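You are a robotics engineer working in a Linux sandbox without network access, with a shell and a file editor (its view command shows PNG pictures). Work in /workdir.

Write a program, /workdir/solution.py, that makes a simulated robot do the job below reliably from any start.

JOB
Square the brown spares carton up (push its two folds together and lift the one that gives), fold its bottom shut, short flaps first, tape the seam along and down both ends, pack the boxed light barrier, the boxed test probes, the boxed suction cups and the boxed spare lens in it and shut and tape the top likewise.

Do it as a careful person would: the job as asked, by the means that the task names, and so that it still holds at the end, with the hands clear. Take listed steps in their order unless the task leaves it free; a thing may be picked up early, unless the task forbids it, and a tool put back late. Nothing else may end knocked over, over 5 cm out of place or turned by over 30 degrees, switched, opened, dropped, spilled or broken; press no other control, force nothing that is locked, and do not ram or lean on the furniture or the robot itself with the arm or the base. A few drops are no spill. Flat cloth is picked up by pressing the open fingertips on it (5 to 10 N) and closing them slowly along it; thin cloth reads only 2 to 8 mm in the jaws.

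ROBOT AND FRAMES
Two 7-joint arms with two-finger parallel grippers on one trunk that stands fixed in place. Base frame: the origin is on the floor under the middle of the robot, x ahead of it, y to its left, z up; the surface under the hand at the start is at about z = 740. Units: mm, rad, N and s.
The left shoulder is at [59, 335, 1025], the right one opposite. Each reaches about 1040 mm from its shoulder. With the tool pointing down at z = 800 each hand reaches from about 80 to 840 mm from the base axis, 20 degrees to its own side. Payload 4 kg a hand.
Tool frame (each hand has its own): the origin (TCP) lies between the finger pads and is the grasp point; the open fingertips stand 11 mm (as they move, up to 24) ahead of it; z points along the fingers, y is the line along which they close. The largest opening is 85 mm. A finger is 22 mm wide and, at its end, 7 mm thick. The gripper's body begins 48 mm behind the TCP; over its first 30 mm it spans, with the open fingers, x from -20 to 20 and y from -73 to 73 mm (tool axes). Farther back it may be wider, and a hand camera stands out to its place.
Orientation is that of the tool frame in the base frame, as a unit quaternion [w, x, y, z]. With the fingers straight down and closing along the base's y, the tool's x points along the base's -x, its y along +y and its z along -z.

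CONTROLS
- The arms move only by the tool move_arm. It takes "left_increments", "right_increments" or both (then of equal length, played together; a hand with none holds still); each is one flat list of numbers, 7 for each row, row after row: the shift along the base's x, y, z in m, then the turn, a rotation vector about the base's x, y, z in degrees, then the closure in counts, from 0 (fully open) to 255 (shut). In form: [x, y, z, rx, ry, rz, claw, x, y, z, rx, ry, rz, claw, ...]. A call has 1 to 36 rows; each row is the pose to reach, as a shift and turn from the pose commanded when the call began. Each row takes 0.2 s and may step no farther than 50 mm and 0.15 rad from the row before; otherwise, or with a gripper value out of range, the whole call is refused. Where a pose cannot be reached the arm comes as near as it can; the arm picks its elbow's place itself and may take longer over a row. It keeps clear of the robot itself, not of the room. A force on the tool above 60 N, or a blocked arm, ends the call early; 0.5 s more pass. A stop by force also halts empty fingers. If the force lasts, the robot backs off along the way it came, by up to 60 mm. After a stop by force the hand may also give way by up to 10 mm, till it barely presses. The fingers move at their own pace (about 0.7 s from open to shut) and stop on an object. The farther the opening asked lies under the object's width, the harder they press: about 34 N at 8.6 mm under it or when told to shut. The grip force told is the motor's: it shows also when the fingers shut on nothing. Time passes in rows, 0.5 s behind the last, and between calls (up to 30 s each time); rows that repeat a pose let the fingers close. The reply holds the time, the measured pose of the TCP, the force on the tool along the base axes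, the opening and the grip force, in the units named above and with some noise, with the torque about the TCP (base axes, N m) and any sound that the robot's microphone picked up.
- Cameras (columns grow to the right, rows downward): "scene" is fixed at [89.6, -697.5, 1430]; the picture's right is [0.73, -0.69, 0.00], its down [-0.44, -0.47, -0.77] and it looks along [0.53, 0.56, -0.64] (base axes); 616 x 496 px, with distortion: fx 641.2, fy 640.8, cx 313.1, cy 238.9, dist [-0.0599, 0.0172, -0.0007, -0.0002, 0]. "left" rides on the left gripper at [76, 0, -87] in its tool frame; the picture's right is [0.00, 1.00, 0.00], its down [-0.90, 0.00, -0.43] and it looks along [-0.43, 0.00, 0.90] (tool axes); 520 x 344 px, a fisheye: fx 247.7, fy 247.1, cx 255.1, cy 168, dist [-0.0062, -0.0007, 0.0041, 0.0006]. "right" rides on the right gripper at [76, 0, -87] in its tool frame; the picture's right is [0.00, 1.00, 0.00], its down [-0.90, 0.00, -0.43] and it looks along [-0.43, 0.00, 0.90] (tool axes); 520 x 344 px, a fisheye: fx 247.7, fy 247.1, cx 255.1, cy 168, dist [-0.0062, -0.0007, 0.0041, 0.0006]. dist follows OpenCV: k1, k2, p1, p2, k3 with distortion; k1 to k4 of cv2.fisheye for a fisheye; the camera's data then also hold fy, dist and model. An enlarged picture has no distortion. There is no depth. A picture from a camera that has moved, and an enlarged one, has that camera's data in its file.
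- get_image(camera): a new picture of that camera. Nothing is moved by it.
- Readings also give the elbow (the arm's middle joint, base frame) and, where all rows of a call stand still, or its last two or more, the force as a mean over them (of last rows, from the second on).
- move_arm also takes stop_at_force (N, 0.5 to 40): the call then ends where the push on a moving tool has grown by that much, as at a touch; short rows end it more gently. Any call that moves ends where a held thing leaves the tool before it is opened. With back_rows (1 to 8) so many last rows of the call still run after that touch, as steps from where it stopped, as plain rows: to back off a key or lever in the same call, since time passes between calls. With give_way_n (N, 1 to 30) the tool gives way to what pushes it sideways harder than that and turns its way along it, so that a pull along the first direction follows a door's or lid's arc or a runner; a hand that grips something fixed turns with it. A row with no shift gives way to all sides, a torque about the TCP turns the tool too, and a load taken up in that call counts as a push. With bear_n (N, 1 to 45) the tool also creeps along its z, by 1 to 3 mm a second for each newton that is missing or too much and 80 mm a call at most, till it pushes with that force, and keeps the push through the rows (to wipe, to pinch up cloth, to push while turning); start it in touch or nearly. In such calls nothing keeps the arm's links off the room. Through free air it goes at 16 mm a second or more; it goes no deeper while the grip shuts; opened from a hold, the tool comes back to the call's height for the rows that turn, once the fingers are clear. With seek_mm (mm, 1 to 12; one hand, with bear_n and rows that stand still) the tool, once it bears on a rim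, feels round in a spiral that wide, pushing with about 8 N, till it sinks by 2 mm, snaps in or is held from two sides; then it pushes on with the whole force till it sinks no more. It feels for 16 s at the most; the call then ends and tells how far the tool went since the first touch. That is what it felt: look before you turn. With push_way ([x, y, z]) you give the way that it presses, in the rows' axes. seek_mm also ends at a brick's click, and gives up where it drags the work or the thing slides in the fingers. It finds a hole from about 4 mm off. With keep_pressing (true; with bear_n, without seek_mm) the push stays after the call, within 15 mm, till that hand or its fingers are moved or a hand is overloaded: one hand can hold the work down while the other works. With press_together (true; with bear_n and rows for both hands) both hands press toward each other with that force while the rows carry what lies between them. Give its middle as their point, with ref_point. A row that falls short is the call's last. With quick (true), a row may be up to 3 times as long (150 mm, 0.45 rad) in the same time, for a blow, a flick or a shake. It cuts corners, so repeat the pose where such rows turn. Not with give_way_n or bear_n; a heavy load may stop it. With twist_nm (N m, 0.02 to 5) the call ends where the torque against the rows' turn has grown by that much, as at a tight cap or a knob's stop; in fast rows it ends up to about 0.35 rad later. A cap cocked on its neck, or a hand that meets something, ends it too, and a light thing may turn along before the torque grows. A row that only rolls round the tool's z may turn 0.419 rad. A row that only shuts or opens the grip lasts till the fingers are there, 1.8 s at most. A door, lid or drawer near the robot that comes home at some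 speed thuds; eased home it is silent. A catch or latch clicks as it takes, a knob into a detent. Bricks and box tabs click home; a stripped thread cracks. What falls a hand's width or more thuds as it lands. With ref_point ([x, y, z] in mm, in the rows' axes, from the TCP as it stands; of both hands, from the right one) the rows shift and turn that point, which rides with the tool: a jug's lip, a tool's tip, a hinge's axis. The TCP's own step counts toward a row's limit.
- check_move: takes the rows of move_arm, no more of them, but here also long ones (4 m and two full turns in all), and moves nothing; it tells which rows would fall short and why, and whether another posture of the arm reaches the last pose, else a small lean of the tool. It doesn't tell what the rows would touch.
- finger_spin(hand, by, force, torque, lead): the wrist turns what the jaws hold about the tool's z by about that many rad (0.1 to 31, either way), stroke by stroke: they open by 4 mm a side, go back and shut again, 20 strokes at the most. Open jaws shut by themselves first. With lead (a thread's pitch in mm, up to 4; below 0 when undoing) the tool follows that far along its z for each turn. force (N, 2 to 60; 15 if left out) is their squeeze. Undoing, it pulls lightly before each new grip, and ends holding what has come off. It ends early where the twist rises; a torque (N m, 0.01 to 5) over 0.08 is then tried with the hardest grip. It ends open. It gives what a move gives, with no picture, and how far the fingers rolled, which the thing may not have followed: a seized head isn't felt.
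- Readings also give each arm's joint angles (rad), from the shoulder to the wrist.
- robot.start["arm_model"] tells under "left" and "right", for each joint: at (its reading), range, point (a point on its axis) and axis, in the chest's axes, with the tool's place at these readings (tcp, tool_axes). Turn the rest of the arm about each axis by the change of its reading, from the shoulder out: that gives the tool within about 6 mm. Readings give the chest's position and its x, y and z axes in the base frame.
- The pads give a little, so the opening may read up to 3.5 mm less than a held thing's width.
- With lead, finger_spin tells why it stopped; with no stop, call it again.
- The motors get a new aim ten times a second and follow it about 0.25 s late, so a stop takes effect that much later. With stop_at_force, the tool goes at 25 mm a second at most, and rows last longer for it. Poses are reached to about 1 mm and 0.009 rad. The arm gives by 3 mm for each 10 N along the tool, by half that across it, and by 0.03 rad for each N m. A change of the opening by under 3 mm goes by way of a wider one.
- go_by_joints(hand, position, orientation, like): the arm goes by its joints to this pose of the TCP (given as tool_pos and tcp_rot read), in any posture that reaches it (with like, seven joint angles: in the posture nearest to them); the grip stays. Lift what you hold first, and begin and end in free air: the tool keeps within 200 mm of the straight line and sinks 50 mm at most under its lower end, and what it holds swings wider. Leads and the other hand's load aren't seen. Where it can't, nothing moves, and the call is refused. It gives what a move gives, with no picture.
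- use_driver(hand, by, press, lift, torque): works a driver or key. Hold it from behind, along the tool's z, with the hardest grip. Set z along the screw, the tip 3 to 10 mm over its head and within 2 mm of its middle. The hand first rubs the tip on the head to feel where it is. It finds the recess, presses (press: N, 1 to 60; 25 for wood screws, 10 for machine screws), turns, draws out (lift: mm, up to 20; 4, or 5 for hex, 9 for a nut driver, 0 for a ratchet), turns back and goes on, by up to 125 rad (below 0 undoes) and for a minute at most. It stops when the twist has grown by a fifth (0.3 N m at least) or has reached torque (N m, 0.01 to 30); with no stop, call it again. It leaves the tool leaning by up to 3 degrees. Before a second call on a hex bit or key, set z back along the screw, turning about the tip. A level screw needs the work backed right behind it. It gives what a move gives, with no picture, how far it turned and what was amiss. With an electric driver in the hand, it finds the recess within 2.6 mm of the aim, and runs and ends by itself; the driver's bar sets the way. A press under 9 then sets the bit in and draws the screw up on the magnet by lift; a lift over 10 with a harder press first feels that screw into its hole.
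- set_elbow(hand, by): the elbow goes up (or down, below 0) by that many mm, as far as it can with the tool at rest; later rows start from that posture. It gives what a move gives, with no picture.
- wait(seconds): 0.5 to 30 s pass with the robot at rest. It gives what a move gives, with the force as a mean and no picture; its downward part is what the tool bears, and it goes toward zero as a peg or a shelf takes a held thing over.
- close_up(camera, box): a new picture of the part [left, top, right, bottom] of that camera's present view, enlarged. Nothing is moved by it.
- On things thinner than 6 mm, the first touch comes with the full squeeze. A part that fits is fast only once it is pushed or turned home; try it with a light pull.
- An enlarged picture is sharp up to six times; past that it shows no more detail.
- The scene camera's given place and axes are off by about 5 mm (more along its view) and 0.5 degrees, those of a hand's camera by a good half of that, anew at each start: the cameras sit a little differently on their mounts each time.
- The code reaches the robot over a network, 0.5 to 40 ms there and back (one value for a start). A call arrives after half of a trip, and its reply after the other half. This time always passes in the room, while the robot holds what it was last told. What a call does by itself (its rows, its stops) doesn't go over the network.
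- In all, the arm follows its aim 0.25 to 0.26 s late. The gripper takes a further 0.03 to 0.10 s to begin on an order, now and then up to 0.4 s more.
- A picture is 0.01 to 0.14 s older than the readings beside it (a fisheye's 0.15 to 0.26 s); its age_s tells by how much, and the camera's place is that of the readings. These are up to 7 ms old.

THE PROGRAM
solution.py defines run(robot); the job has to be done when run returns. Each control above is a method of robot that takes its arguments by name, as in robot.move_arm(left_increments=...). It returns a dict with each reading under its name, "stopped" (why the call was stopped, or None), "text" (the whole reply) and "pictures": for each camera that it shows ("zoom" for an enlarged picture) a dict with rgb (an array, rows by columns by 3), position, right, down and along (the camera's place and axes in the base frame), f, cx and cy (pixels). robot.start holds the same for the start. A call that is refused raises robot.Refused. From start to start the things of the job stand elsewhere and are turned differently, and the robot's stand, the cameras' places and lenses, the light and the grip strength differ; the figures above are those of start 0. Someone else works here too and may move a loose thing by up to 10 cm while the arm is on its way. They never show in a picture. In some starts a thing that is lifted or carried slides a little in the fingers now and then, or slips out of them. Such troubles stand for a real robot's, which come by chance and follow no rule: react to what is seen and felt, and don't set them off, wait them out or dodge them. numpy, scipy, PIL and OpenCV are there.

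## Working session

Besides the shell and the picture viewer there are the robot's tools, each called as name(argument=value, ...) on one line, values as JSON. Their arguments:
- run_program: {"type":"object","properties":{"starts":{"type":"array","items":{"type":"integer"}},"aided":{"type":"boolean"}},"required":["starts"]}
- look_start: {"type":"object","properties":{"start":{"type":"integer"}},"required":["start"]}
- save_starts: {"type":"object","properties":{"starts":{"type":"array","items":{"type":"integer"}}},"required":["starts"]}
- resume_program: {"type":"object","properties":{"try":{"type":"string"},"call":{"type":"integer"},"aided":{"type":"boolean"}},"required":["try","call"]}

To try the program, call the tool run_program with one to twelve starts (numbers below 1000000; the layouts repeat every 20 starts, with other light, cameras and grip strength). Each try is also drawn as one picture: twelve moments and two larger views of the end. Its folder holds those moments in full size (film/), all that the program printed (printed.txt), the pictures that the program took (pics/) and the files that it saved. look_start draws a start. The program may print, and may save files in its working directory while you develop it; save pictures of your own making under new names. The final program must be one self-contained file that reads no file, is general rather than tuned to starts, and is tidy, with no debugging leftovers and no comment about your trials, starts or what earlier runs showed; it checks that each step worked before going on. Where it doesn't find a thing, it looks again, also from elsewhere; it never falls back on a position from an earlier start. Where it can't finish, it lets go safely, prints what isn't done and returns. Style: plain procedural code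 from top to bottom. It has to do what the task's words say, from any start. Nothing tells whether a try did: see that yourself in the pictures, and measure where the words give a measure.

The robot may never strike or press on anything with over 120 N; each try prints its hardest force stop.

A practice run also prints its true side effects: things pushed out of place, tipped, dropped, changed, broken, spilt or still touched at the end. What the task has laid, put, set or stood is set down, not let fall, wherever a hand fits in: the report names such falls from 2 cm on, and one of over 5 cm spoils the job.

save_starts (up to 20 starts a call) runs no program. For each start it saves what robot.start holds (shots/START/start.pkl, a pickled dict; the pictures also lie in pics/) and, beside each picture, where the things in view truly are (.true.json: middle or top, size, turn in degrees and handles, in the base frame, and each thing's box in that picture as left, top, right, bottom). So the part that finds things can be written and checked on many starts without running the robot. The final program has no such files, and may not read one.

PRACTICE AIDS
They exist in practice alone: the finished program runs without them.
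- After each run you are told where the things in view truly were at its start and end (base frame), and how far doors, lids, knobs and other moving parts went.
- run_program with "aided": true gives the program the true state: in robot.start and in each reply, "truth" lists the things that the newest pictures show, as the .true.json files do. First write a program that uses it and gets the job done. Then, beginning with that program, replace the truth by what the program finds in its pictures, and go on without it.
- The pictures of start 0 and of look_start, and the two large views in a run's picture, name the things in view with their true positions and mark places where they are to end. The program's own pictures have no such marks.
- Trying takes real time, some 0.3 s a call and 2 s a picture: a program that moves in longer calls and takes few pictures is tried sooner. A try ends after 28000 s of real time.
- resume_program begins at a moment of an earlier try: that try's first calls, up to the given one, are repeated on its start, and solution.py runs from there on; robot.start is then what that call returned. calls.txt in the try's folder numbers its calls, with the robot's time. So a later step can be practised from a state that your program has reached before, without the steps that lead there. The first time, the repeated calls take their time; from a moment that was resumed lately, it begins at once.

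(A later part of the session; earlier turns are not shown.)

```bash
cd /workdir && cat prog/a_core.py
```

```text
"""Squares the brown spares carton up, tapes its bottom, packs four boxes and tapes its top.

Poses are 4 x 4 matrices in mm. A carton's frame has its origin in the middle of the walls,
y along the seam (to the robot's left), x away from the robot and z up.
"""

from contextlib import suppress
from types import SimpleNamespace

import cv2
import numpy as np
from scipy.optimize import minimize
from scipy.spatial.transform import Rotation

X, Y, Z = np.eye(3)
BASE = np.eye(4)
HANDS = ("left", "right")
TABLE = 740.0

rig = SimpleNamespace(robot=None, reply=None, aim={}, claw={}, held={}, camera_error={}, sounds=[])


class Failure(Exception):
    """A step did not work."""


class OutOfReach(Failure):
    """An arm can't take a pose."""


class NotFound(Failure):
    """A thing is not to be seen."""


class Slipped(Failure):
    """A held thing has left the fingers."""


# ---------------------------------------------------------------- geometry

def unit(vector):
    vector = np.asarray(vector, float)
    return vector / np.linalg.norm(vector)


def sin(degrees):
    return np.sin(np.radians(degrees))


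def cos(degrees):
    return np.cos(np.radians(degrees))


def at(x=0.0, y=0.0, z=0.0):
    pose = np.eye(4)
    pose[:3, 3] = x, y, z
    return pose


def rotated(rotation):
    pose = np.eye(4)
    pose[:3, :3] = rotation
    return pose


def turn(axis, degrees):
    return rotated(cv2.Rodrigues(unit(axis) * np.radians(degrees))[0])


def aimed(fingers, camera):
    """The tool's orientation with the fingers along one direction, the camera toward another."""
    z = unit(fingers)
    x = unit(camera - z * np.dot(camera, z))
    return rotated(np.c_[x, np.cross(z, x), z])


def spot(pose):
    return pose[:3, 3].copy()


def heading(pose):
    return np.degrees(np.arctan2(pose[1, 0], pose[0, 0]))


def apart(first, second):
    return np.linalg.norm(spot(first) - spot(second))


def wrapped(degrees, period=360):
    return (degrees + period / 2) % period - period / 2


def placed(pose, points):
    return np.asarray(points, float) @ pose[:3, :3].T + pose[:3, 3]


def rotation_between(first, second):
    return Rotation.from_matrix(second[:3, :3] @ first[:3, :3].T).as_rotvec()


def blend(first, second, share):
    rotation = Rotation.from_rotvec(share * rotation_between(first, second)).as_matrix()
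    return at(*(spot(first) + share * (spot(second) - spot(first)))) @ rotated(rotation @ first[:3, :3])


def sweep(first, last, step):
    return np.linspace(first, last, int(np.ceil(abs(last - first) / step)) + 1)


# ---------------------------------------------------------------- the arms

def measured(hand):
    w, x, y, z = rig.reply[hand + "_tcp_rot"]
    return at(*rig.reply[hand + "_tool_pos"]) @ rotated(Rotation.from_quat([x, y, z, w]).as_matrix())


def force(hand):
    return np.array(rig.reply[hand + "_wrist_force"])


def opening(hand):
    return rig.reply[hand + "_grip_width"]


def set_opening(hand, width):
    """The fingers go to this width (mm) during the hand's next move."""
    rig.claw[hand] = int(np.clip(round(3 * (85 - width)), 0, 255))


def take_reply(reply):
    rig.reply = reply
    for line in reply["text"].splitlines():
        if line.startswith("heard:"):
            rig.sounds += [sound.strip() for sound in line[6:].split(",")]


def connect(robot):
    rig.robot, rig.reply, rig.held, rig.sounds = robot, robot.start, {}, []
    for hand in HANDS:
        rig.aim[hand], rig.camera_error[hand] = measured(hand), np.zeros(3)
        set_opening(hand, opening(hand))


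def hold(hand, thing):
    """From now on every move checks that the thing is still in the fingers."""
    rig.held[hand], thing.width = thing, opening(hand)


def check_hold():
    for hand, thing in list(rig.held.items()):
        if opening(hand) < thing.width - 5:
            del rig.held[hand]
            thing.fallen = True
            state('SLIPPED', 'scene'); log('   ', thing.name, spot(measured(hand)))  #dev
            raise Slipped(f"the {thing.name} has slipped out of the fingers")


def rows_between(first, second, step, swing):
    """Rows (a pose for each hand) that lead from one set of poses to another."""
    count = 1
    for hand in second:
        angle = np.linalg.norm(rotation_between(first[hand], second[hand]))
        count = max(count, int(np.ceil(max(apart(first[hand], second[hand]) / step, angle / swing) - 1e-6)))
    return [{hand: blend(first[hand], second[hand], k / count) for hand in second}
            for k in range(1, count + 1)]


def send_rows(rows, options):
    """Plays up to 36 rows and returns how many of them were reached."""
    increments = {}
    for hand in rows[0]:
        start = rig.aim[hand]
        increments[hand + "_increments"] = [
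            float(value) for row in rows
            for value in (*(spot(row[hand]) - spot(start)) / 1000,
                          *np.degrees(rotation_between(start, row[hand])), rig.claw[hand])]
    take_reply(rig.robot.move_arm(**increments, **options))
    stop = rig.reply["stopped"] or "".join(
        line for line in rig.reply["text"].splitlines() if "out of reach" in line)
    played = int(stop.split("row ")[1].split()[0].strip(":,")) if "row " in stop else len(rows)
    rig.aim.update(rows[played - 1])
    for hand in HANDS:
        if rig.reply["stopped"] or f"{hand} hand out of reach" in stop:
            rig.aim[hand] = measured(hand)
    if stop: log('   stop:', stop[:170], 'F', force('left'), force('right'))  #dev
    check_hold()
    return played - bool(stop), stop


def move(left=None, right=None, frame=BASE, step=45.0, swing=0.14, touch=None, **options):
    """Moves the hands together through poses given in a frame.

    step is the length of a row in mm, one for all poses or one for each. With touch (N) the
    move ends where the hand meets that force; whether it did is returned.
    """
    paths = {hand: np.reshape(poses, (-1, 4, 4))
             for hand, poses in zip(HANDS, (left, right)) if poses is not None}
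    count = max(len(path) for path in paths.values())
    rows, last = [], rig.aim
    for index, length in enumerate(np.broadcast_to(step, count)):
        goal = {hand: frame @ path[min(index, len(path) - 1)] for hand, path in paths.items()}
        rows += rows_between(last, goal, length, swing)
        last = goal
    setbacks, before = 0, dict(rig.aim)
    while rows:
        reached, stop = send_rows(rows[:36], {"stop_at_force": touch} if touch else options)
        rows = rows[reached:]
        if "as much as was asked" in stop:
            return True
        if stop:
            setbacks += 1
            if setbacks > 2 or not ("left the tool" in stop or "out of reach" in stop):
                raise (OutOfReach if "out of reach" in stop else Failure)(stop)
            if rig.reply["stopped"]:
                rows = [before | row for row in rows]
            rows = rows_between(rig.aim, rows[0], 45.0, 0.14) + rows[1:]
    return False


def move_one(hand, poses, **options):
    return move(**{hand: poses}, **options)


def loosen(*hands):
    """Opens fingers a little during their next move, so that what they press on does not count as held."""
    for hand in hands:
        rig.claw[hand] = max(rig.claw[hand] - 12, 0)


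def grip(hand, width):
    set_opening(hand, width)
    move_one(hand, rig.aim[hand])


def release(hand, width):
    rig.held.pop(hand, None)
    grip(hand, width)


def bear(hand, poses, frame, way, push, step):
    """Moves a hand through poses in a frame while it pushes along a way with a force.

    Returns the frame, shifted as far as the hand has had to creep for that.
    """
    move_one(hand, poses, frame=frame, step=step, bear_n=push, push_way=way.tolist())
    creep = (spot(measured(hand)) - spot(rig.aim[hand])) @ way + 0.2 * push
    rig.aim[hand] = at(*creep * way) @ rig.aim[hand]
    log('   bear %.1f' % creep, force('left'), force(hand), rig.sounds)  #dev
    if creep > 25:
        raise Failure(f"the {hand} hand finds nothing to press on")
    return at(*creep * way) @ frame


SHOULDER = np.array([60, 335.4, 1024.9])
UPPER_ARM, FOREARM, HAND = 421.0, 314.0, 309.0
JOINT_LIMITS = np.radians([170, 120, 170, 142, 170, 114, 170])


def side_of(hand):
    return 1 if hand == "left" else -1


def from_shoulder(hand, pose):
    """Where the wrist is, seen from the shoulder."""
    return placed(pose, (0, 0, -HAND)) - SHOULDER * (1, side_of(hand), 1)


def elbow_place(hand, pose, swing):
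    """Where the elbow is, seen from the shoulder, when it is swung outward from its highest place by an angle."""
    wrist = from_shoulder(hand, pose)
    span, way = np.linalg.norm(wrist), unit(wrist)
    along = (span ** 2 + UPPER_ARM ** 2 - FOREARM ** 2) / (2 * span)
    across = placed(turn(way, -side_of(hand) * swing), unit(Z - way * way[2]))
    return along * way + np.sqrt(max(UPPER_ARM ** 2 - along ** 2, 1)) * across


def swing_elbow(hand, swing):
    """Raises or lowers the elbow to a swing with the hand at rest; an elbow that points inward is only raised."""
    for _ in range(3):
        before, elbow = measured(hand), rig.reply[hand + "_elbow"] - SHOULDER * (1, side_of(hand), 1)
        outward = elbow @ (elbow_place(hand, before, 90) - elbow_place(hand, before, -90)) > 0
        rise = (elbow_place(hand, before, swing * outward) - elbow)[2]
        if abs(rise) < 12:
            break
        take_reply(rig.robot.set_elbow(hand=hand, by=float(np.clip(rise, -400, 400))))
        if apart(measured(hand), before) > 2:
            rig.aim[hand] = measured(hand) @ np.linalg.inv(before) @ rig.aim[hand]
        check_hold()
        joints('elbow %d by %d moved %.1f' % (swing, rise, apart(measured(hand), before)))  #dev


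def posture(hand, pose, swing=0):
    """The plain joint angles for a pose and a swing of the elbow."""
    side, wrist, elbow = side_of(hand), from_shoulder(hand, pose), elbow_place(hand, pose, swing)
    frame, angles = Rotation.identity(), []
    for link in (elbow, wrist - elbow):
        x, y, z = frame.inv().apply(unit(link))
        ahead = -1 if not angles and link[:2] @ wrist[:2] < 0 else 1
        angles += [np.arctan2(ahead * y, ahead * x), ahead * np.arccos(z)]
        frame = frame * Rotation.from_euler("ZY", angles[-2:])
    angles += list((frame.inv() * Rotation.from_matrix((pose @ turn(Z, 180))[:3, :3])).as_euler("ZYZ"))
    return np.array(angles) * (-side, 1, side, 1, side, 1, side)


def strain(hand, pose, swing=0):
    """How near a pose takes an arm to one of its limits: 1 at the limit."""
    span = np.linalg.norm(from_shoulder(hand, pose))
    return max(*np.abs(posture(hand, pose, swing)) / JOINT_LIMITS, span / 728, 243 / span)


def go_by_joints(hand, pose, angles):
    """Returns whether the arm found a way to the pose."""
    x, y, z, w = Rotation.from_matrix(pose[:3, :3]).as_quat()
    try:
        take_reply(rig.robot.go_by_joints(hand=hand, position=spot(pose).tolist(), orientation=[w, x, y, z],
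                                          like=angles.tolist()))
    except rig.robot.Refused as why:
        log('   REFUSED', hand, np.degrees(angles).round(), why); joints()  #dev
        return False
    dev_travel(hand, angles)  #dev
    stop = rig.reply["stopped"]
    rig.aim.update({hand: measured(hand) for hand in HANDS} if stop else {hand: pose})
    if stop: log('   stop:', stop[:170])  #dev
    check_hold()
    if stop and "left the tool" not in stop:
        raise Failure(stop)
    return not stop


def travel(hand, pose, swing=0):
    """Takes a hand through free air by the arm's joints, so that the arm ends in a plain posture."""
    swings = sorted(swing + np.array([0, 15, -15, 30, -30]), key=lambda swing: max(strain(hand, pose, swing), 1))
    if not any(go_by_joints(hand, pose, posture(hand, pose, swing)) for swing in swings[:3]):
        roll = side_of(hand) * np.degrees(posture(hand, pose)[6] - rig.reply[hand + "_joint angles"][6])
        move_one(hand, [rig.aim[hand] @ turn(Z, roll / 2 if abs(roll) > 150 else 0), pose])


def wrist_bend(hand, pose):
    """The least angle between the forearm and the fingers that a pose allows."""
    wrist = from_shoulder(hand, pose)
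    span = np.linalg.norm(wrist)
    at_wrist = np.arccos(np.clip((span ** 2 + FOREARM ** 2 - UPPER_ARM ** 2) / (2 * span * FOREARM), -1, 1))
    return np.degrees(np.arccos(wrist @ pose[:3, 2] / span) - at_wrist)


def within_reach(hand, pose):
    """The pose, shifted on its level if the arm would have to stretch, fold or bend too far."""
    wrist = from_shoulder(hand, pose)
    nearest, farthest = np.sqrt(np.maximum(np.array([275, 722]) ** 2 - wrist[2] ** 2, 1))
    radius = np.hypot(*wrist[:2])
    for allowed in sweep(np.clip(radius, nearest, farthest), nearest, 8):
        shifted = at(*wrist[:2] * (allowed / radius - 1)) @ pose
        if wrist_bend(hand, shifted) < 107:
            break
    return shifted


def aloft(hand, pose):
    """The pose, lifted to where the hand clears everything on the table."""
    return within_reach(hand, at(z=max(1040 - spot(pose)[2], 0)) @ pose)


def fly(left=None, right=None):
    """Takes the hands up, across and down to their goals."""
    goals = {hand: pose for hand, pose in zip(HANDS, (left, right)) if pose is not None}
    far = [hand for hand, goal in goals.items()
           if apart(rig.aim[hand], goal) > 30 or np.linalg.norm(rotation_between(rig.aim[hand], goal)) > 0.5]
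    if any(spot(rig.aim[hand])[2] < 1030 for hand in far):
        move(**{hand: aloft(hand, rig.aim[hand]) for hand in far})
    for hand in far:
        travel(hand, aloft(hand, goals[hand]))
    if any(not np.allclose(rig.aim[hand], goal, atol=1e-3) or abs(85 - rig.claw[hand] / 3 - opening(hand)) > 12
           for hand, goal in goals.items()):
        move(**goals)


PARKING = {"left": at(430, 280, 1120) @ aimed(-Z, Y), "right": at(430, -520, 1120) @ aimed(-Z, X)}


def park(*hands):
    """Takes hands out of the way."""
    fly(**{hand: PARKING[hand] for hand in hands})


def back_off(*hands):
    """Draws hands back from whatever they touch."""
    for hand in hands:
        if hand not in rig.held:
            set_opening(hand, max(opening(hand) + 4, 30))
    with suppress(Failure):
        move(**{hand: [rig.aim[hand], at(z=15) @ rig.aim[hand] @ at(z=-40)] for hand in hands}, step=10)
```

```bash
cd /workdir && cat prog/b_vision.py
```

```text
# ---------------------------------------------------------------- seeing

# A thing's frame lies on the table under its middle. Its shape is a list of convex parts.
MAP_CORNER, MAP_CELLS, CELL = np.array([100.0, -840.0]), (200, 340), 4.0
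FINGER_ROW = 185


def block(length, width, height, x=0.0, y=0.0, bottom=0.0):
    return np.array([(x + a * length / 2, y + b * width / 2, z)
                     for a in (-1, 1) for b in (-1, 1) for z in (bottom, height)])


def colour_masks(rgb):
    """Tells the pixels apart by their colour, taking the teal table as the reference."""
    red, green, blue = np.log(cv2.GaussianBlur(np.float32(rgb), (0, 0), 0.6) + 4).transpose(2, 0, 1)
    red, blue, light = red - green, blue - green, green - 5.1
    teal = (red < -0.25) & (abs(blue) < 0.14) & (light > -1)
    if teal.sum() > 3000:
        red, blue, light = [layer - np.median(layer[teal]) for layer in (red, blue, light)]
        red -= 0.42
    grey = (abs(red) < 0.17) & (abs(blue) < 0.13)
    dark = (grey & (light < -0.55)) | (light < -2.3)
    dark[FINGER_ROW:] |= grown(grown(dark[FINGER_ROW:], -2), 11) > 0
    orange = (red > 0.25) & (blue < -0.6) & (light > -0.9)
    masks = {"table": (red < -0.22) & (abs(blue) < 0.15),
             "brown": (red > 0.04) & (red > -0.3 * blue) & (red - blue > 0.25) & ~orange,
             "orange": orange,
             "red": (red > 0.55) & (blue > -0.4),
             "print": (red > 0.36) & (blue > -0.35),
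             "blue": blue > 0.18,
             "yellow": (blue < -0.35) & (red > -0.14) & (red < -0.3 * blue),
             "green": (blue < -0.2) & (red < -0.14),
             "white": grey,
             "seen": True}
    masks["ground"] = masks["table"] | masks["brown"]
    masks["gun"] = masks["red"] | orange | grey
    return {name: mask & ~dark for name, mask in masks.items()}


def view_of(hand, picture):
    axes = np.array([picture["right"], picture["down"], picture["along"]])
    position = np.array(picture["position"]) + measured(hand)[:3, :3] @ rig.camera_error[hand]
    return SimpleNamespace(picture=picture, axes=axes, position=position, masks=colour_masks(picture["rgb"]))


def sampled(view, layers, points):
    """What some layers of a fisheye's picture show at a grid of points in space."""
    rays = (points - view.position) @ view.axes.T
    radius = np.hypot(rays[..., 0], rays[..., 1]) + 1e-9
    angle = np.minimum(np.arctan2(radius, rays[..., 2]), 1.4)
    picture = view.picture
    scale = angle * np.polyval([*picture["dist"][::-1], 1], angle ** 2) / radius
    columns = np.float32(picture["f"] * scale * rays[..., 0] + picture["cx"])
    rows = np.float32(picture["fy"] * scale * rays[..., 1] + picture["cy"])
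    return [cv2.remap(np.float32(layer), columns, rows, cv2.INTER_LINEAR) for layer in layers]


def level_grid(height, corner, cells, cell):
    xs, ys = np.meshgrid(*[corner[axis] + cell * np.arange(cells[axis]) for axis in (0, 1)])
    return np.stack([xs, ys, np.full_like(xs, height)], -1)


def from_above(view, names, height, corner=MAP_CORNER, cells=MAP_CELLS, cell=CELL):
    """Colour masks of a view as maps of a level plane: columns along x, rows along y."""
    return sampled(view, [view.masks[name] for name in names], level_grid(height, corner, cells, cell))


def steepness(view, height=TABLE, corner=MAP_CORNER, cells=MAP_CELLS, cell=CELL):
    """A map of how steeply a view looks down on a level plane, 1 at the most."""
    rays = level_grid(height, corner, cells, cell) - view.position
    return np.float32(-rays[..., 2] / np.linalg.norm(rays, axis=-1))


def map_points(mask):
    return MAP_CORNER + CELL * np.argwhere(mask)[:, ::-1]


def filled(outlines, corner=MAP_CORNER, cells=MAP_CELLS, cell=CELL):
    """A map on which the convex hulls of some sets of points are filled."""
    canvas = np.zeros(cells[::-1], np.uint8)
    for points in outlines:
        hull = cv2.convexHull(np.int32(np.round((points[:, :2] - corner) / cell * 16)))
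        cv2.fillConvexPoly(canvas, hull, 1, shift=4)
    return canvas


def grown(mask, cells):
    size = 2 * abs(int(cells)) + 1
    disc = cv2.getStructuringElement(cv2.MORPH_ELLIPSE, (size, size))
    return (cv2.dilate if cells > 0 else cv2.erode)(np.uint8(mask), disc)


def search(views, colour, backdrop, parts, region):
    """The pose within a region of the map at which a thing's outline matches its colour best."""
    height = TABLE + max(part[:, 2].max() for part in parts)
    own, table, seen = np.sum([steepness(view) ** 8 * from_above(view, (colour, backdrop, "seen"), height)
                               for view in views], axis=0)
    own, table = own / np.maximum(seen, 0.005), table / np.maximum(seen, 0.005)
    reach = int(max(np.hypot(part[:, 0], part[:, 1]).max() for part in parts) / CELL) + 6
    best, pose = -1.0, None
    for yaw in range(-180, 180, 10):
        inside = filled([placed(turn(Z, yaw), part) for part in parts], -reach * CELL, (2 * reach + 1,) * 2)
        around = grown(inside, 6) - grown(inside, 1)
        match = (cv2.filter2D(own, -1, np.float32(inside / inside.sum() - around / around.sum()))
                 * cv2.filter2D(table, -1, np.float32(around / around.sum())) * region)
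        row, column = np.unravel_index(match.argmax(), match.shape)
        if match[row, column] > best:
            best, pose = match[row, column], at(*(MAP_CORNER + CELL * np.array([column, row])), TABLE) @ turn(Z, yaw)
    return pose


def fit(view, colour, shape, guess, form=()):
    """Fits a thing's silhouette to a view, starting from a guess at its pose.

    shape gives the thing's parts; its arguments, if any, are fitted too, starting from form.
    The answer's quality, from 0 to 1, tells how well the silhouette's edge follows the colour's.
    """
    height = TABLE + max(part[:, 2].max() for part in shape(*form))

    def pose_at(values):
        return at(*values[:2]) @ guess @ turn(Z, values[2])

    def silhouette(values):
        rays = [placed(pose_at(values), part) - view.position for part in shape(*values[3:])]
        return [view.position + ray * (height - view.position[2]) / ray[:, 2:] for ray in rays]

    values = np.array([0.0, 0.0, 0.0, *form])
    extent = np.vstack(silhouette(values))[:, :2]
    cell = max(np.ptp(extent, axis=0).max() / 300, 0.5)
    window = extent.min(0) - 60, tuple(np.int32((np.ptp(extent, axis=0) + 120) / cell)), cell
    own, table, seen = from_above(view, (colour, "table", "seen"), height, *window)
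    weight = (own - table - 0.25 * (seen - own - table)) * steepness(view, height, *window) ** 3
    for spread in (10, 2):
        values = minimize(lambda values: -cv2.sumElems(weight * filled(silhouette(values), *window))[0], values,
                          method="Nelder-Mead",
                          options={"initial_simplex": np.r_[[values], values + spread * np.eye(len(values))],
                                   "xatol": 0.15, "fatol": np.inf}).x
    inside = filled(silhouette(values), *window)
    near, far = np.array([0.008, 0.033]) * np.linalg.norm(spot(guess) - view.position) / cell
    inner, outer = grown(inside, -near) - grown(inside, -far), grown(inside, far) - grown(inside, near)
    quality = (own * inner).sum() / max((seen * inner).sum(), 0.6 * inner.sum(), 1) - (own * outer).sum() / max(outer.sum(), 1)
    return SimpleNamespace(pose=pose_at(values), form=values[3:], quality=quality, score=(weight * inside).sum() * cell ** 2)


def share_of(view, colour, part, pose):
    """How much of a part's top shows a colour."""
    window = spot(pose)[:2] - 200, (200, 200), 2.0
    mask, = from_above(view, [colour], spot(pose)[2] + part[:, 2].max(), *window)
    return mask[filled([placed(pose, part)], *window) > 0].mean()


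def tape_contrast(view, points, across):
    """How much more orange a view is on a band of the tape's width, through some points, than beside it."""
    offsets = np.arange(-41, 42, 2)
    grid = points[:, None] + offsets[:, None] * across
    red, _, blue = np.log(np.array(sampled(view, view.picture["rgb"].transpose(2, 0, 1), grid)) + 8)
    return (red - blue)[:, abs(offsets) < 24].mean(axis=1) - (red - blue)[:, abs(offsets) > 24].mean(axis=1)


def flat_carton():
    return [block(241, 337, 8)]


def lying_carton(angle):
    """The carton on a long wall, its short walls at an angle to the table."""
    return [np.r_[block(242, 205, 0, y=70 * cos(angle)),
                  block(242, 205, 0, y=-70 * cos(angle)) + (6 + 140 * abs(sin(angle))) * Z]]


def standing_carton(height):
    def shape(angle):
        return [np.vstack([block(0, 205, height, side * 72.5 * sin(angle), side * 70 * cos(angle)) for side in (1, -1)])]
    return shape


def half_shut_carton(middle):
    """The standing carton with its short flaps down and its long flaps up."""
    return lambda: [block(145, 205, middle + 49), *[block(3, 198, middle + 121, side * 71) for side in (1, -1)]]


def tape_gun():
    """The gun's red parts: the hub of its roll, and its handle."""
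    hub = np.array([(35.5 + 35.5 * cos(angle), 10.8 + 35.5 * sin(angle), 55) for angle in range(0, 360, 15)])
    return [hub, block(128, 21, 42, -88, -17, 16)]


def upturned_gun():
    """The gun with its side plate up: the roll, the handle and the two halves of the plate."""
    roll = np.array([(36 + 53 * cos(angle), 53 * sin(angle) - 9, z) for angle in range(0, 360, 15) for z in (5, 54)])
    return [roll, block(112, 20, 36, -96, 18, 8), block(105, 54, 55, 13, 6, 51),
            np.array([(66, -22, 59), (20, 38, 57), (140, 60, 63), (149, 50, 63)])]


# ---------------------------------------------------------------- finding things

CAMERA = at(76, 0, -87) @ turn(Y, -11.5)


def eye(point, distance, camera, gaze=-Z):
    """The tool's pose that has a point in the middle of the view that the fingers leave free."""
    return at(*point) @ aimed(gaze, camera) @ at(z=-distance) @ np.linalg.inv(CAMERA)


def go_to_look(**goals):
    """Takes hands as near to their viewpoints as they come."""
    try:
        fly(**{hand: within_reach(hand, goal) for hand, goal in goals.items()})
    except OutOfReach:
        pass


def snapshot(hand):
    take_reply(rig.robot.wait(seconds=0.5))
    return view_of(hand, rig.robot.get_image(camera=hand)["pictures"][hand])


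def survey(hands, shift=0):
    """Views of the table from high above."""
    views = []
    for hand in hands:
        set_opening(hand, 85)
    for x, tilt in ((390, 0), (530, 25)):
        go_to_look(**{hand: at(x, (170 if hand == "left" else -400) + shift, 1130) @ turn(Y, -tilt) @ aimed(-Z, X)
                      for hand in hands})
        views += [snapshot(hand) for hand in hands]
    return views


def refit(view, thing):
    """Updates a thing's pose from a view if it is seen well there."""
    found = fit(view, thing.colour, thing.shape, thing.pose, thing.form)
    dev_fit(thing, found, view)  #dev
    if found.quality > 0.5:
        thing.pose, thing.form = found.pose, found.form
    return found.quality > 0.5


def seek(views, thing):
    """Sets a thing's pose to its best match in some views; of two like ends, the one nearer its old turn."""
    pose = search(views, thing.colour, "ground" if thing.fallen else "table", thing.shape(*thing.form), bench.region)
    reversed_ = thing.name != bench.gun.name and abs(wrapped(heading(pose) - heading(thing.pose))) > 90
    thing.pose = pose @ turn(Z, 180 * reversed_)


def locate(hand, thing, viewpoint):
    """Looks at a thing from a viewpoint, a function of its pose, until it is seen where it was expected."""
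    shifts = [0, -150 * side_of(hand), 100 * side_of(hand)]
    for _ in range(7):
        go_to_look(**{hand: viewpoint(thing.pose)})
        view, expected = snapshot(hand), thing.pose
        if not refit(view, thing):
            seek([view], thing)
            if not refit(view, thing):
                if not shifts:
                    break
                thing.pose = expected
                seek(survey([hand], shifts.pop(0)), thing)
                continue
        if apart(thing.pose, expected) < 25 and abs(wrapped(heading(thing.pose) - heading(expected))) < 15:
            return view
    raise NotFound(f"the {thing.name} is not found")


def calibrate(hand, thing):
    """Finds how far a hand's camera sits from its given place by looking at one thing from two sides."""
    top = max(part[:, 2].max() for part in thing.shape()) * Z
    for _ in range(3):
        equations, places = [], []
        for camera in (-Y, Y):
            locate(hand, thing, lambda pose: eye(spot(pose) + top, 240, camera))
            equations.append(np.c_[np.eye(2), -measured(hand)[:2, :2]])
            places.append(spot(thing.pose)[:2])
        error = np.linalg.lstsq(np.vstack(equations), np.hstack(places), rcond=None)[0][2:]
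        log('   calibrated', hand, error)  #dev
        if np.abs(error).max() < 10:
            rig.camera_error[hand] = np.r_[error, 0]
            return
```

```bash
cd /workdir && sed -n 1,480p prog/c_steps.py
```

```text
# ---------------------------------------------------------------- the bench and the plan

bench = SimpleNamespace()

UPSIDE_DOWN, UPRIGHT, ON_SIDE = 121.5, 54.0, 73.0


def new_thing(name, colour, shape, **more):
    return SimpleNamespace(name=name, colour=colour, shape=shape, form=(), pose=BASE, fallen=False, **more)


def new_box(name, colour, size, along, lean, offset):
    """A box, its place along the carton's seam and how it is held."""
    box = new_thing("boxed " + name, colour, lambda: [block(*box.size)],
                    size=size, along=along, lean=lean, offset=offset)
    return box


def footprint(thing):
    return filled([placed(thing.pose, part) for part in thing.shape(*thing.form)])


def list_things():
    bench.boxes = [new_box("light barrier", "blue", (90, 46, 32), -47, 25, 14),
                   new_box("test probes", "yellow", (70, 42, 26), 42, 0, -12),
                   new_box("suction cups", "green", (80, 40, 34), -47, 25, 14),
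                   new_box("spare lens", "white", (66, 48, 40), 42, 0, -12)]
    bench.gun = new_thing("tape gun", "red", tape_gun)
    bench.carton = new_thing("carton", "brown", flat_carton)


def find_things():
    views = [view_of(hand, rig.reply["pictures"][hand]) for hand in HANDS]
    move(**{hand: at(z=1130 - spot(rig.aim[hand])[2]) @ rig.aim[hand] for hand in HANDS})
    views += survey(HANDS)
    free = grown(grown(np.max([from_above(view, ["table"], TABLE)[0] for view in views], axis=0) > 0.5, -2), 2)
    _, labels, stats, _ = cv2.connectedComponentsWithStats(free)
    free = labels == 1 + stats[1:, cv2.CC_STAT_AREA].argmax()
    bench.region = filled([map_points(free)])
    for thing in (bench.gun, bench.carton, *bench.boxes):
        seek(views, thing)
        dev_fit(thing, SimpleNamespace(pose=thing.pose, form=(), quality=9), None)  #dev
    calibrate("right", bench.gun)
    movable = filled([placed(bench.gun.pose, part) for part in GUN_OUTLINE])
    for thing in (bench.carton, *bench.boxes):
        movable |= footprint(thing)
    bench.free = grown(grown(free | (grown(movable, 6) & bench.region), 2), -2)
    bench.region = grown(bench.free, 3)
    calibrate("left", min(bench.boxes, key=lambda box: apart(box.pose, at(430, 150, TABLE))))
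    park("left")
    look_at_flat()
    plan_places()


def look_at_flat():
    """Finds the flat carton, its frame turned so that the printed wall, over the fold that gives, is on the right."""
    carton = bench.carton
    set_opening("right", 85)
    view = locate("right", carton, lambda pose: eye(spot(pose), 380 + 140 * abs(sin(heading(pose))), X))
    left, right = [share_of(view, "print", block(60, 110, 10, y=y), carton.pose) for y in (70, -70)]
    log('   print', round(left, 3), round(right, 3))  #dev
    carton.pose = carton.pose @ turn(Z, 180 * (left > right))


def plan_places():
    """Chooses where the carton is turned flat, squared up, tipped and taped, clear of the gun and of what stands behind."""
    gun_side = spot(bench.gun.pose)[1] + 69
    square_y, work_y = max(gun_side + 295, -190), max(gun_side + 200, -190)
    taken = map_points(bench.free == 0)
    behind = taken[(taken[:, 0] > 560) & (taken[:, 1] > square_y - 240) & (taken[:, 1] < square_y + 100)]
    bench.depth = behind[:, 0].min()
    bench.turning = at(min(bench.depth - 225, 470), max(gun_side + 225, square_y - 70), TABLE)
    bench.squaring = at(min(bench.depth - 140, 470), square_y - 70, TABLE)
    bench.tipping = at(482, work_y, TABLE)
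    bench.taping = at(450, max(gun_side + 170, -190), TABLE) @ turn(Z, 10)
    log('   plan', bench.depth, *[spot(p)[:2] for p in (bench.turning, bench.squaring, bench.taping)])  #dev


def slides():
    """The poses through which the flat carton is slid to the place where it is squared up."""
    yaw = heading(bench.carton.pose)
    if abs(yaw) < 25:
        return [bench.carton.pose, bench.squaring]
    return [bench.carton.pose, *[bench.turning @ turn(Z, angle) for angle in sweep(yaw, 0, 45)], bench.squaring]


def work_area():
    """The map of where the carton and the hands come down to the height of the boxes."""
    poses = slides()
    outlines = [np.r_[placed(blend(first, second, share), block(280, 380, 0))]
                for first, second in zip(poses[1:], poses[2:]) for share in (0, 0.25, 0.5, 0.75)]
    outlines += [np.r_[placed(poses[0], block(236, 332, 0)), placed(poses[1], block(280, 380, 0))],
                 placed(bench.squaring, block(280, 440, 0, y=20)), placed(bench.squaring, block(60, 330, 0, y=165)),
                 placed(bench.tipping, block(290, 340, 0)), placed(bench.taping, block(290, 346, 0))]
    return filled(outlines)


# ---------------------------------------------------------------- the boxes

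HAND_OUTLINE = np.array([(97, 0, -82), (97, 0, -115), (-53, 0, -82), (-53, 0, -122), (0, 73, -60), (0, -73, -60),
                         (77, 48, -140), (77, -48, -140), (-40, 0, -160)])


def box_grasp(box):
    """The left tool's pose in a box's frame; the camera is toward the frame's -x."""
    return at(box.offset, 0, box.size[2] + 3) @ aimed((-sin(box.lean), 0, -cos(box.lean)), -X)


def handier_end(box, pose):
    """Of a box's two like frames, the one from which the left hand takes it more easily."""
    def trouble(pose):
        tool = pose @ box_grasp(box)
        outline = placed(tool, HAND_OUTLINE)
        in_carton = (np.abs(placed(np.linalg.inv(bench.carton.pose), outline))[:, :2] < (88, 118)).all(axis=1).any()
        effort = max(strain("left", at(z=lift) @ tool) for lift in (0, 50))
        return (2 * effort + 3 * (effort > 1) + 2 * (outline[:, 0].max() > bench.depth + 30)
                + 5 * (in_carton and bench.carton.shape is not flat_carton))
    return min((pose, pose @ turn(Z, 180)), key=trouble)


def find_fallen(box):
    """Finds where a box has landed, and on which of its faces."""
    long, middle, short = sorted(box.size, reverse=True)
    box.size, box.fallen = (long, middle, short), True
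    seek(survey(["left"]), box)
    go_to_look(left=eye(spot(box.pose) + 40 * Z, 260, -Y))
    view = snapshot("left")
    seek([view], box)
    fits = {size: max((fit(view, box.colour, lambda: [block(*size)], box.pose @ turn(Z, yaw)) for yaw in (0, 45, 90, 135)),
                      key=lambda found: found.score)
            for size in ((long, middle, short), (long, short, middle), (middle, short, long))}
    log('   fallen', {size: (round(found.score), round(found.quality, 2)) for size, found in fits.items()})  #dev
    box.size = max(fits, key=lambda size: fits[size].score)
    box.pose, box.fallen = fits[box.size].pose, False


def slide_clear(box):
    """Slides a hemmed-in box away from its neighbours with the fingertips on its top."""
    shift = spot(free_place(box, grown(footprint(bench.carton), 8))) - spot(box.pose)
    way = unit(shift + X)
    top = at(*spot(box.pose) + box.size[2] * Z)
    tool = min((top @ aimed(-Z - lean * way, camera) @ at(z=-25) for lean in (0.3, 0) for camera in (way, -way)),
               key=lambda tool: max(strain("left", tool), strain("left", at(*shift) @ tool), 0.97))
    set_opening("left", 12)
    fly(within_reach("left", at(z=130) @ tool))
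    if move([at(z=40) @ tool, at(z=-10) @ tool], step=5, touch=4):
        end = at(*shift - 2 * Z) @ rig.aim["left"]
        state('on box')  #dev
        move([end, at(z=30) @ end], step=8)
    log('   slid', shift)  #dev


def take_box(box):
    """Picks a box up with the left hand."""
    for attempt in range(5):
        set_opening("left", 85)
        if box.fallen:
            find_fallen(box)
        locate("left", box, lambda pose: at(z=95) @ handier_end(box, pose) @ box_grasp(box))
        grasp = min((pose @ box_grasp(box) for pose in (box.pose, box.pose @ turn(Z, 180))),
                    key=lambda tool: np.linalg.norm(rotation_between(rig.aim["left"], tool)))
        box.pose = grasp @ np.linalg.inv(box_grasp(box))
        set_opening("left", box.size[1] + 18)
        move(at(z=32) @ grasp, step=25)
        move(grasp, step=5, touch=6)
        hemmed_in = apart(rig.aim["left"], grasp) > 7
        if not hemmed_in:
            grip("left", box.size[1] - 10)
            state('gripped')  #dev
            if abs(opening("left") - box.size[1] + 1) < 4:
                hold("left", box)
                move(at(z=50) @ grasp, step=17)
                state('lifted')  #dev
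                return
        box.fallen = True
        release("left", box.size[1] + 18)
        move(at(z=95) @ grasp, step=25)
        if hemmed_in and attempt > 0:
            slide_clear(box)
    raise Failure(f"the {box.name} can't be picked up")


def free_place(box, avoided):
    """The nearest place on the table with room for a box and the fingers round it."""
    taken = (bench.free == 0) | (avoided > 0)
    for other in bench.boxes:
        if other is not box:
            taken |= footprint(other) > 0
    room = cv2.distanceTransform(np.uint8(~taken), cv2.DIST_L2, 5)[~taken] * CELL
    points = map_points(~taken)
    cost = np.linalg.norm(points - spot(box.pose)[:2], axis=1) + 30 * np.maximum(box.size[0] / 2 + 22 - room, 0)
    for index in cost.argsort():
        for yaw in (0, 20, -20, 40, -40):
            place = at(*points[index], TABLE) @ turn(Z, heading(box.pose) + yaw)
            if all(strain("left", at(z=lift) @ place @ box_grasp(box)) < 0.97 for lift in (0, 50)):
                log('   room', room[index], points[index], yaw)  #dev
                return place
    raise Failure(f"there is no room for the {box.name}")


def put_box_down(box, place):
    goal = place @ box_grasp(box)
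    if spot(rig.aim["left"])[2] > 900:
        fly(within_reach("left", at(z=90) @ goal))
    move([within_reach("left", at(z=max(spot(goal)[2] + 90 - spot(pose)[2], 0)) @ pose)
          for pose in (rig.aim["left"], goal)] + [at(z=28) @ goal], step=35)
    move(at(z=-6) @ goal, step=5, touch=4)
    box.pose = place
    release("left", box.size[1] + 9)
    move([at(z=40) @ goal, within_reach("left", at(z=95) @ goal)], step=[15, 45])
    state('put down')  #dev


def clear_work_area():
    area = work_area()
    for box in bench.boxes * 3:
        if box.fallen:
            find_fallen(box)
        if (grown(footprint(box), 1) & area).any():
            park("right")
            with suppress(Slipped):
                take_box(box)
                put_box_down(box, free_place(box, area))
    dev_map(area)  #dev


# ---------------------------------------------------------------- squaring the carton up

def slide(start, goal):
    """Presses on the flat carton with both hands and slides it from one pose to another."""
    between = at(*spot(start)) @ turn(Z, -wrapped(heading(goal) - heading(start)) / 2)
    pads = {"left": at(0, 95, 7) @ aimed((0, -sin(30), -cos(30)), -Y) @ at(11, 0, -20),
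            "right": at(0, -95, 10) @ aimed(-Z, X) @ at(z=-20)}
    for hand in HANDS:
        set_opening(hand, 50)
    above = {hand: at(z=25) @ between @ pad for hand, pad in pads.items()}
    if all(apart(rig.aim[hand], above[hand]) < 100 for hand in HANDS):
        move(**above, step=30)
    else:
        fly(**above)
    paths = {}
    for hand, pad in pads.items():
        path = [blend(start, goal, share) @ np.linalg.inv(start) @ between @ pad for share in sweep(0, 1, 0.1)]
        paths[hand] = path + [at(z=27) @ path[-1]]
    move(**paths, step=[7] + [22] * 10 + [9])


def bring_carton():
    for _ in range(4):
        clear_work_area()
        if spot(rig.aim["left"])[1] < 200:
            park("left")
        planned = bench.carton.pose
        look_at_flat()
        if apart(bench.carton.pose, bench.squaring) < 12 and abs(heading(bench.carton.pose)) < 4:
            return
        if apart(bench.carton.pose, planned) < 10:
            poses = slides()
            for start, goal in zip(poses, poses[1:]):
                slide(start, goal)
            bench.carton.pose = bench.squaring
    raise Failure("the flat carton does not slide")


def left_on_fold(angle, squeeze):
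    """The left fingers' sides against the left fold, leaning away as the carton rises to an angle."""
    lean = np.clip(0.68 * (angle - 45), 5, 34)
    return (at(0, 100 - squeeze + min(angle / 30, 3), 2 + 11 * sin(lean)) @ turn(X, -lean)
            @ at(0, 11, 20) @ aimed(-Z, Y))


def rising_fold(angle, radius=140.0):
    return np.array([0, -100 - radius * cos(angle), 3 + radius * sin(angle)])


def right_on_fold(angle, squeeze):
    """The right fingers' sides against the rising fold; toward the end one finger comes over the roof."""
    depth = np.interp(angle, [0, 45], [7, 10])
    tip = rising_fold(angle) + (-27.5, squeeze - min(angle / 20, 3), -depth)
    return (at(*tip) @ turn(Z, np.interp(angle, [70, 95], [0, 45]))
            @ turn(X, -np.interp(angle, [25, 45], [8, 0]))
            @ turn(Y, -np.interp(angle, [45, 70], [0, 24])) @ aimed(-Z, -Y) @ at(11, -27.5, -20))


def open_carton(flat, squeeze):
    """Pushes the folds together, lifts the right one and bends the carton past square so that it stays."""
    def both_on_folds(stages):
        move([left_on_fold(*stage) for stage in stages], [right_on_fold(*stage) for stage in stages], floor)

    floor = flat @ at(0, 70, 0)
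    left, right = left_on_fold(2.4, -15), right_on_fold(2.4, -15)
    for hand in HANDS:
        set_opening(hand, 47)
    fly(floor @ at(z=130) @ left, floor @ at(z=130) @ right)
    move([at(z=15) @ left, left], [at(z=15) @ right, right], floor, step=[45, 8])

    stages = [(2.4, reach) for reach in (*np.linspace(-8, squeeze, 7), squeeze, squeeze, squeeze)]
    angles = np.r_[sweep(2.4, 6, 0.9)[1:], sweep(6, 12, 1.5)[1:], sweep(12, 45, 3)[1:]]
    stages += zip(angles, np.interp(angles, [6, 12, 25, 45], [squeeze, 14, 5, 1.5]))
    both_on_folds(stages)
    state('45')  #dev
    loosen(*HANDS)
    if (force("left") - force("right")) @ flat[:3, 1] / 2 > 13:
        both_on_folds([(angle, -3) for angle in (25, 12, 2.4)] + [(2.4, -15)])
        return False
    both_on_folds([(angle, np.interp(angle, [45, 92], [1.5, 0])) for angle in sweep(45, 95, 3)[1:]])
    state('95')  #dev

    left, right = left_on_fold(95, 0), right_on_fold(95, 0)
    stages = [(95, 5), (95, 11), (95, 17)] + [(95, 19)] * 3
    stages += [(angle, np.interp(angle, [110, 134], [19, 14])) for angle in sweep(95, 134, 4.5)]
    stages += [(angle, np.interp(angle, [80, 100, 134], [5, 10, 14])) for angle in sweep(134, 80, 6)]
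    path = [at(*(rising_fold(angle) - rising_fold(95) - depth * Z)) @ right for angle, depth in stages]
    path += [at(0, -15, 15) @ path[-1], at(0, -90, 150) @ path[-1]]
    away = [left] * 4 + [at(0, 25, 20) @ left] + [at(0, 25 + 25 * k, 20 + 34 * k) @ left for k in range(1, 6)]
    loosen(*HANDS)
    move(away, path, floor)
    return True


def stays_open():
    """Looks at the opened carton, which lies on a long wall."""
    carton, flat = bench.carton, bench.carton.pose
    carton.pose, carton.shape, carton.form = flat @ at(0, 54, 0), lying_carton, (77,)
    set_opening("left", 85)
    with suppress(Failure):
        locate("left", carton, lambda pose: pose @ eye((0, 0, 70), 390, Y, (0, -sin(30), -cos(30))))
        if 55 < carton.form[0] < 110:
            return True
    carton.pose, carton.shape, carton.form = flat, flat_carton, ()
    return False


def square_up():
    carton = bench.carton
    for squeeze in (27, 29, 29):
        bring_carton()
        if open_carton(carton.pose, squeeze) and stays_open():
            break
    else:
        raise Failure("the carton does not open")
    lying = carton.pose @ at(z=3 + 70 * sin(carton.form[0]))
    tipped, standing = [place @ at(z=UPSIDE_DOWN) for place in (bench.tipping, bench.taping)]
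    reach_for_ends(lying)
    carry(lying, tipped, (12, 0, 12), tip=90)
    carry(tipped, standing, (0, 0, 10), skew=6)
    leave_ends(standing)
    carton.pose = bench.taping


# ---------------------------------------------------------------- turning the carton over

def on_end_walls(poses, tilt, gap, skew=0.0):
    """Both hands' paths with the fingertips a gap away from the short walls.

    tilt turns the hands about the seam's direction; skew turns each with its wall about the vertical.
    """
    return [[pose @ turn(Y, tilt) @ at(0, side * (103 + gap), 0) @ turn(Z, skew)
             @ aimed((0, -side, -1), side * Y) @ at(11, 0, -20) for pose in poses] for side in (1, -1)]


def reach_for_ends(carton):
    """Brings the hands to both ends of the carton, with the elbows where the wrists can tip it."""
    fly(*[path[0] for path in on_end_walls([at(z=1030 - spot(carton)[2]) @ carton], 0, 50)])
    for hand, swing in zip(HANDS, (-18, -3)):
        travel(hand, rig.aim[hand], swing)
        set_opening(hand, 41)
    move(*on_end_walls([at(z=35) @ carton], 0, 35))


def leave_ends(carton):
    move(*on_end_walls([at(z=50) @ carton, at(z=1050 - spot(carton)[2]) @ carton], 0, 45))


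def carry(carton, goal, grasp, tip=0, skew=0.0):
    """Takes the carton between the hands and sets it down elsewhere, tipped away from the robot.

    carton and goal are upright frames in its middle before and after; grasp is the point
    between the hands, in the first of them.
    """
    def hands(poses, gap, skew=0.0):
        return on_end_walls([pose @ at(*grasp) for pose in poses], -tip / 2, gap, skew)

    def check_squeeze():
        if (force("left") - force("right")) @ carton[:3, 1] / 2 < 5:
            raise Failure("the carton is not between the hands")

    for hand in HANDS:
        set_opening(hand, 41)
    move(*[near + shut for near, shut in zip(hands([carton], 22), hands([carton], -10))], step=[45, 5])
    state('squeezed')  #dev
    check_squeeze()
    height = 900 if tip else spot(carton)[2] + 10
    lifted, over = [at(z=height - spot(pose)[2]) @ pose for pose in (carton, goal)]
    path = [lifted] + [blend(lifted, over, share) @ turn(Y, tip * share) for share in sweep(0, 1, 1 / 12 if tip else 0.2)[1:]]
    steps = [20] + [45] * (len(path) - 1) + [20, 5]
    path += [at(z=lift) @ goal @ turn(Y, tip) for lift in (8, -2)]
    loosen(*HANDS)
    move(*hands(path, -10, skew), step=steps)
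    state('down')  #dev
    check_squeeze()
    loosen(*HANDS)
    move(*hands(path[-1:], 22, skew), step=6)


def look_down_on_carton(height):
    """Finds the standing carton, whose top is at a height over the table, with the right hand's camera."""
    carton = bench.carton
    carton.shape, carton.form = standing_carton(height), (90,)
    set_opening("right", 85)
    return locate("right", carton, lambda pose: pose @ eye(height * Z, 235, X))


def turn_over():
    carton = bench.carton
    look_down_on_carton(UPSIDE_DOWN + LID)
    upside_down, on_side, upright = [bench.tipping @ at(z=middle) for middle in (UPSIDE_DOWN, ON_SIDE, UPRIGHT)]
    reach_for_ends(carton.pose @ at(z=UPSIDE_DOWN))
    carry(carton.pose @ at(z=UPSIDE_DOWN), upside_down, (0, 0, 0))
    carry(upside_down, on_side, (-20, 0, 0), tip=90)
    leave_ends(on_side)
    reach_for_ends(on_side)
    carry(on_side, upright, (-26, 0, 15), tip=90)
    carry(upright, bench.taping @ at(z=UPRIGHT), (0, 0, 26))
    leave_ends(bench.taping @ at(z=UPRIGHT))
    carton.pose = bench.taping


# ---------------------------------------------------------------- packing

def look_into_carton():
    carton = bench.carton
    carton.shape, carton.form = standing_carton(UPRIGHT + 121), (90,)
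    set_opening("left", 85)
    return locate("left", carton, lambda pose: pose @ eye((UPRIGHT + 121) * Z, 280, -Y, (0, -0.05, -1)))


def place_in_carton(box):
    """The boxes go into two stacks on the seam."""
    below = bench.boxes[:bench.boxes.index(box)]
    floor = 7.5 + sum(other.size[2] for other in below if other.along == box.along)
    return bench.carton.pose @ at(0, box.along, floor) @ turn(Z, 90)


def lower_into_carton(box, leeway):
    """Sets the held box down in the carton, unless it stops more than a leeway above its place or over the rim."""
    place = place_in_carton(box)
    goal, floor = place @ box_grasp(box), spot(place)[2] - TABLE
    inward = at(*bench.carton.pose[:3, 1] * (16 if box.lean else 0))
    entry = at(z=UPRIGHT + 145 - floor) @ inward @ goal
    fly(entry)
    state('entry')  #dev
    move([at(z=30) @ inward @ goal, at(z=14) @ goal, at(z=-floor) @ goal], step=5, touch=4)
    short = spot(rig.aim["left"])[2] - spot(goal)[2]
    log('   short', round(short, 1))  #dev
    state('set')  #dev
    if short < leeway and floor + short + box.size[2] < UPRIGHT + 44:
        release("left", box.size[1] + 9)
    move([at(z=25) @ rig.aim["left"], at(z=15) @ entry], step=[8, 20])


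def is_in_carton(box):
    """Looks for a box in the carton, and on the table if it does not show there."""
    view = look_into_carton()
    log('   share', share_of(view, box.colour, block(130, 190, 40), bench.carton.pose)); state('packed')  #dev
    if share_of(view, box.colour, block(130, 190, 40), bench.carton.pose) > 0.03:
        return True
    find_fallen(box)
    return (footprint(box) & grown(footprint(bench.carton), -4)).any()


def pack_box(box):
    leeway = 11
    for _ in range(5):
        try:
            take_box(box)
            lower_into_carton(box, leeway)
        except Slipped as trouble:
```

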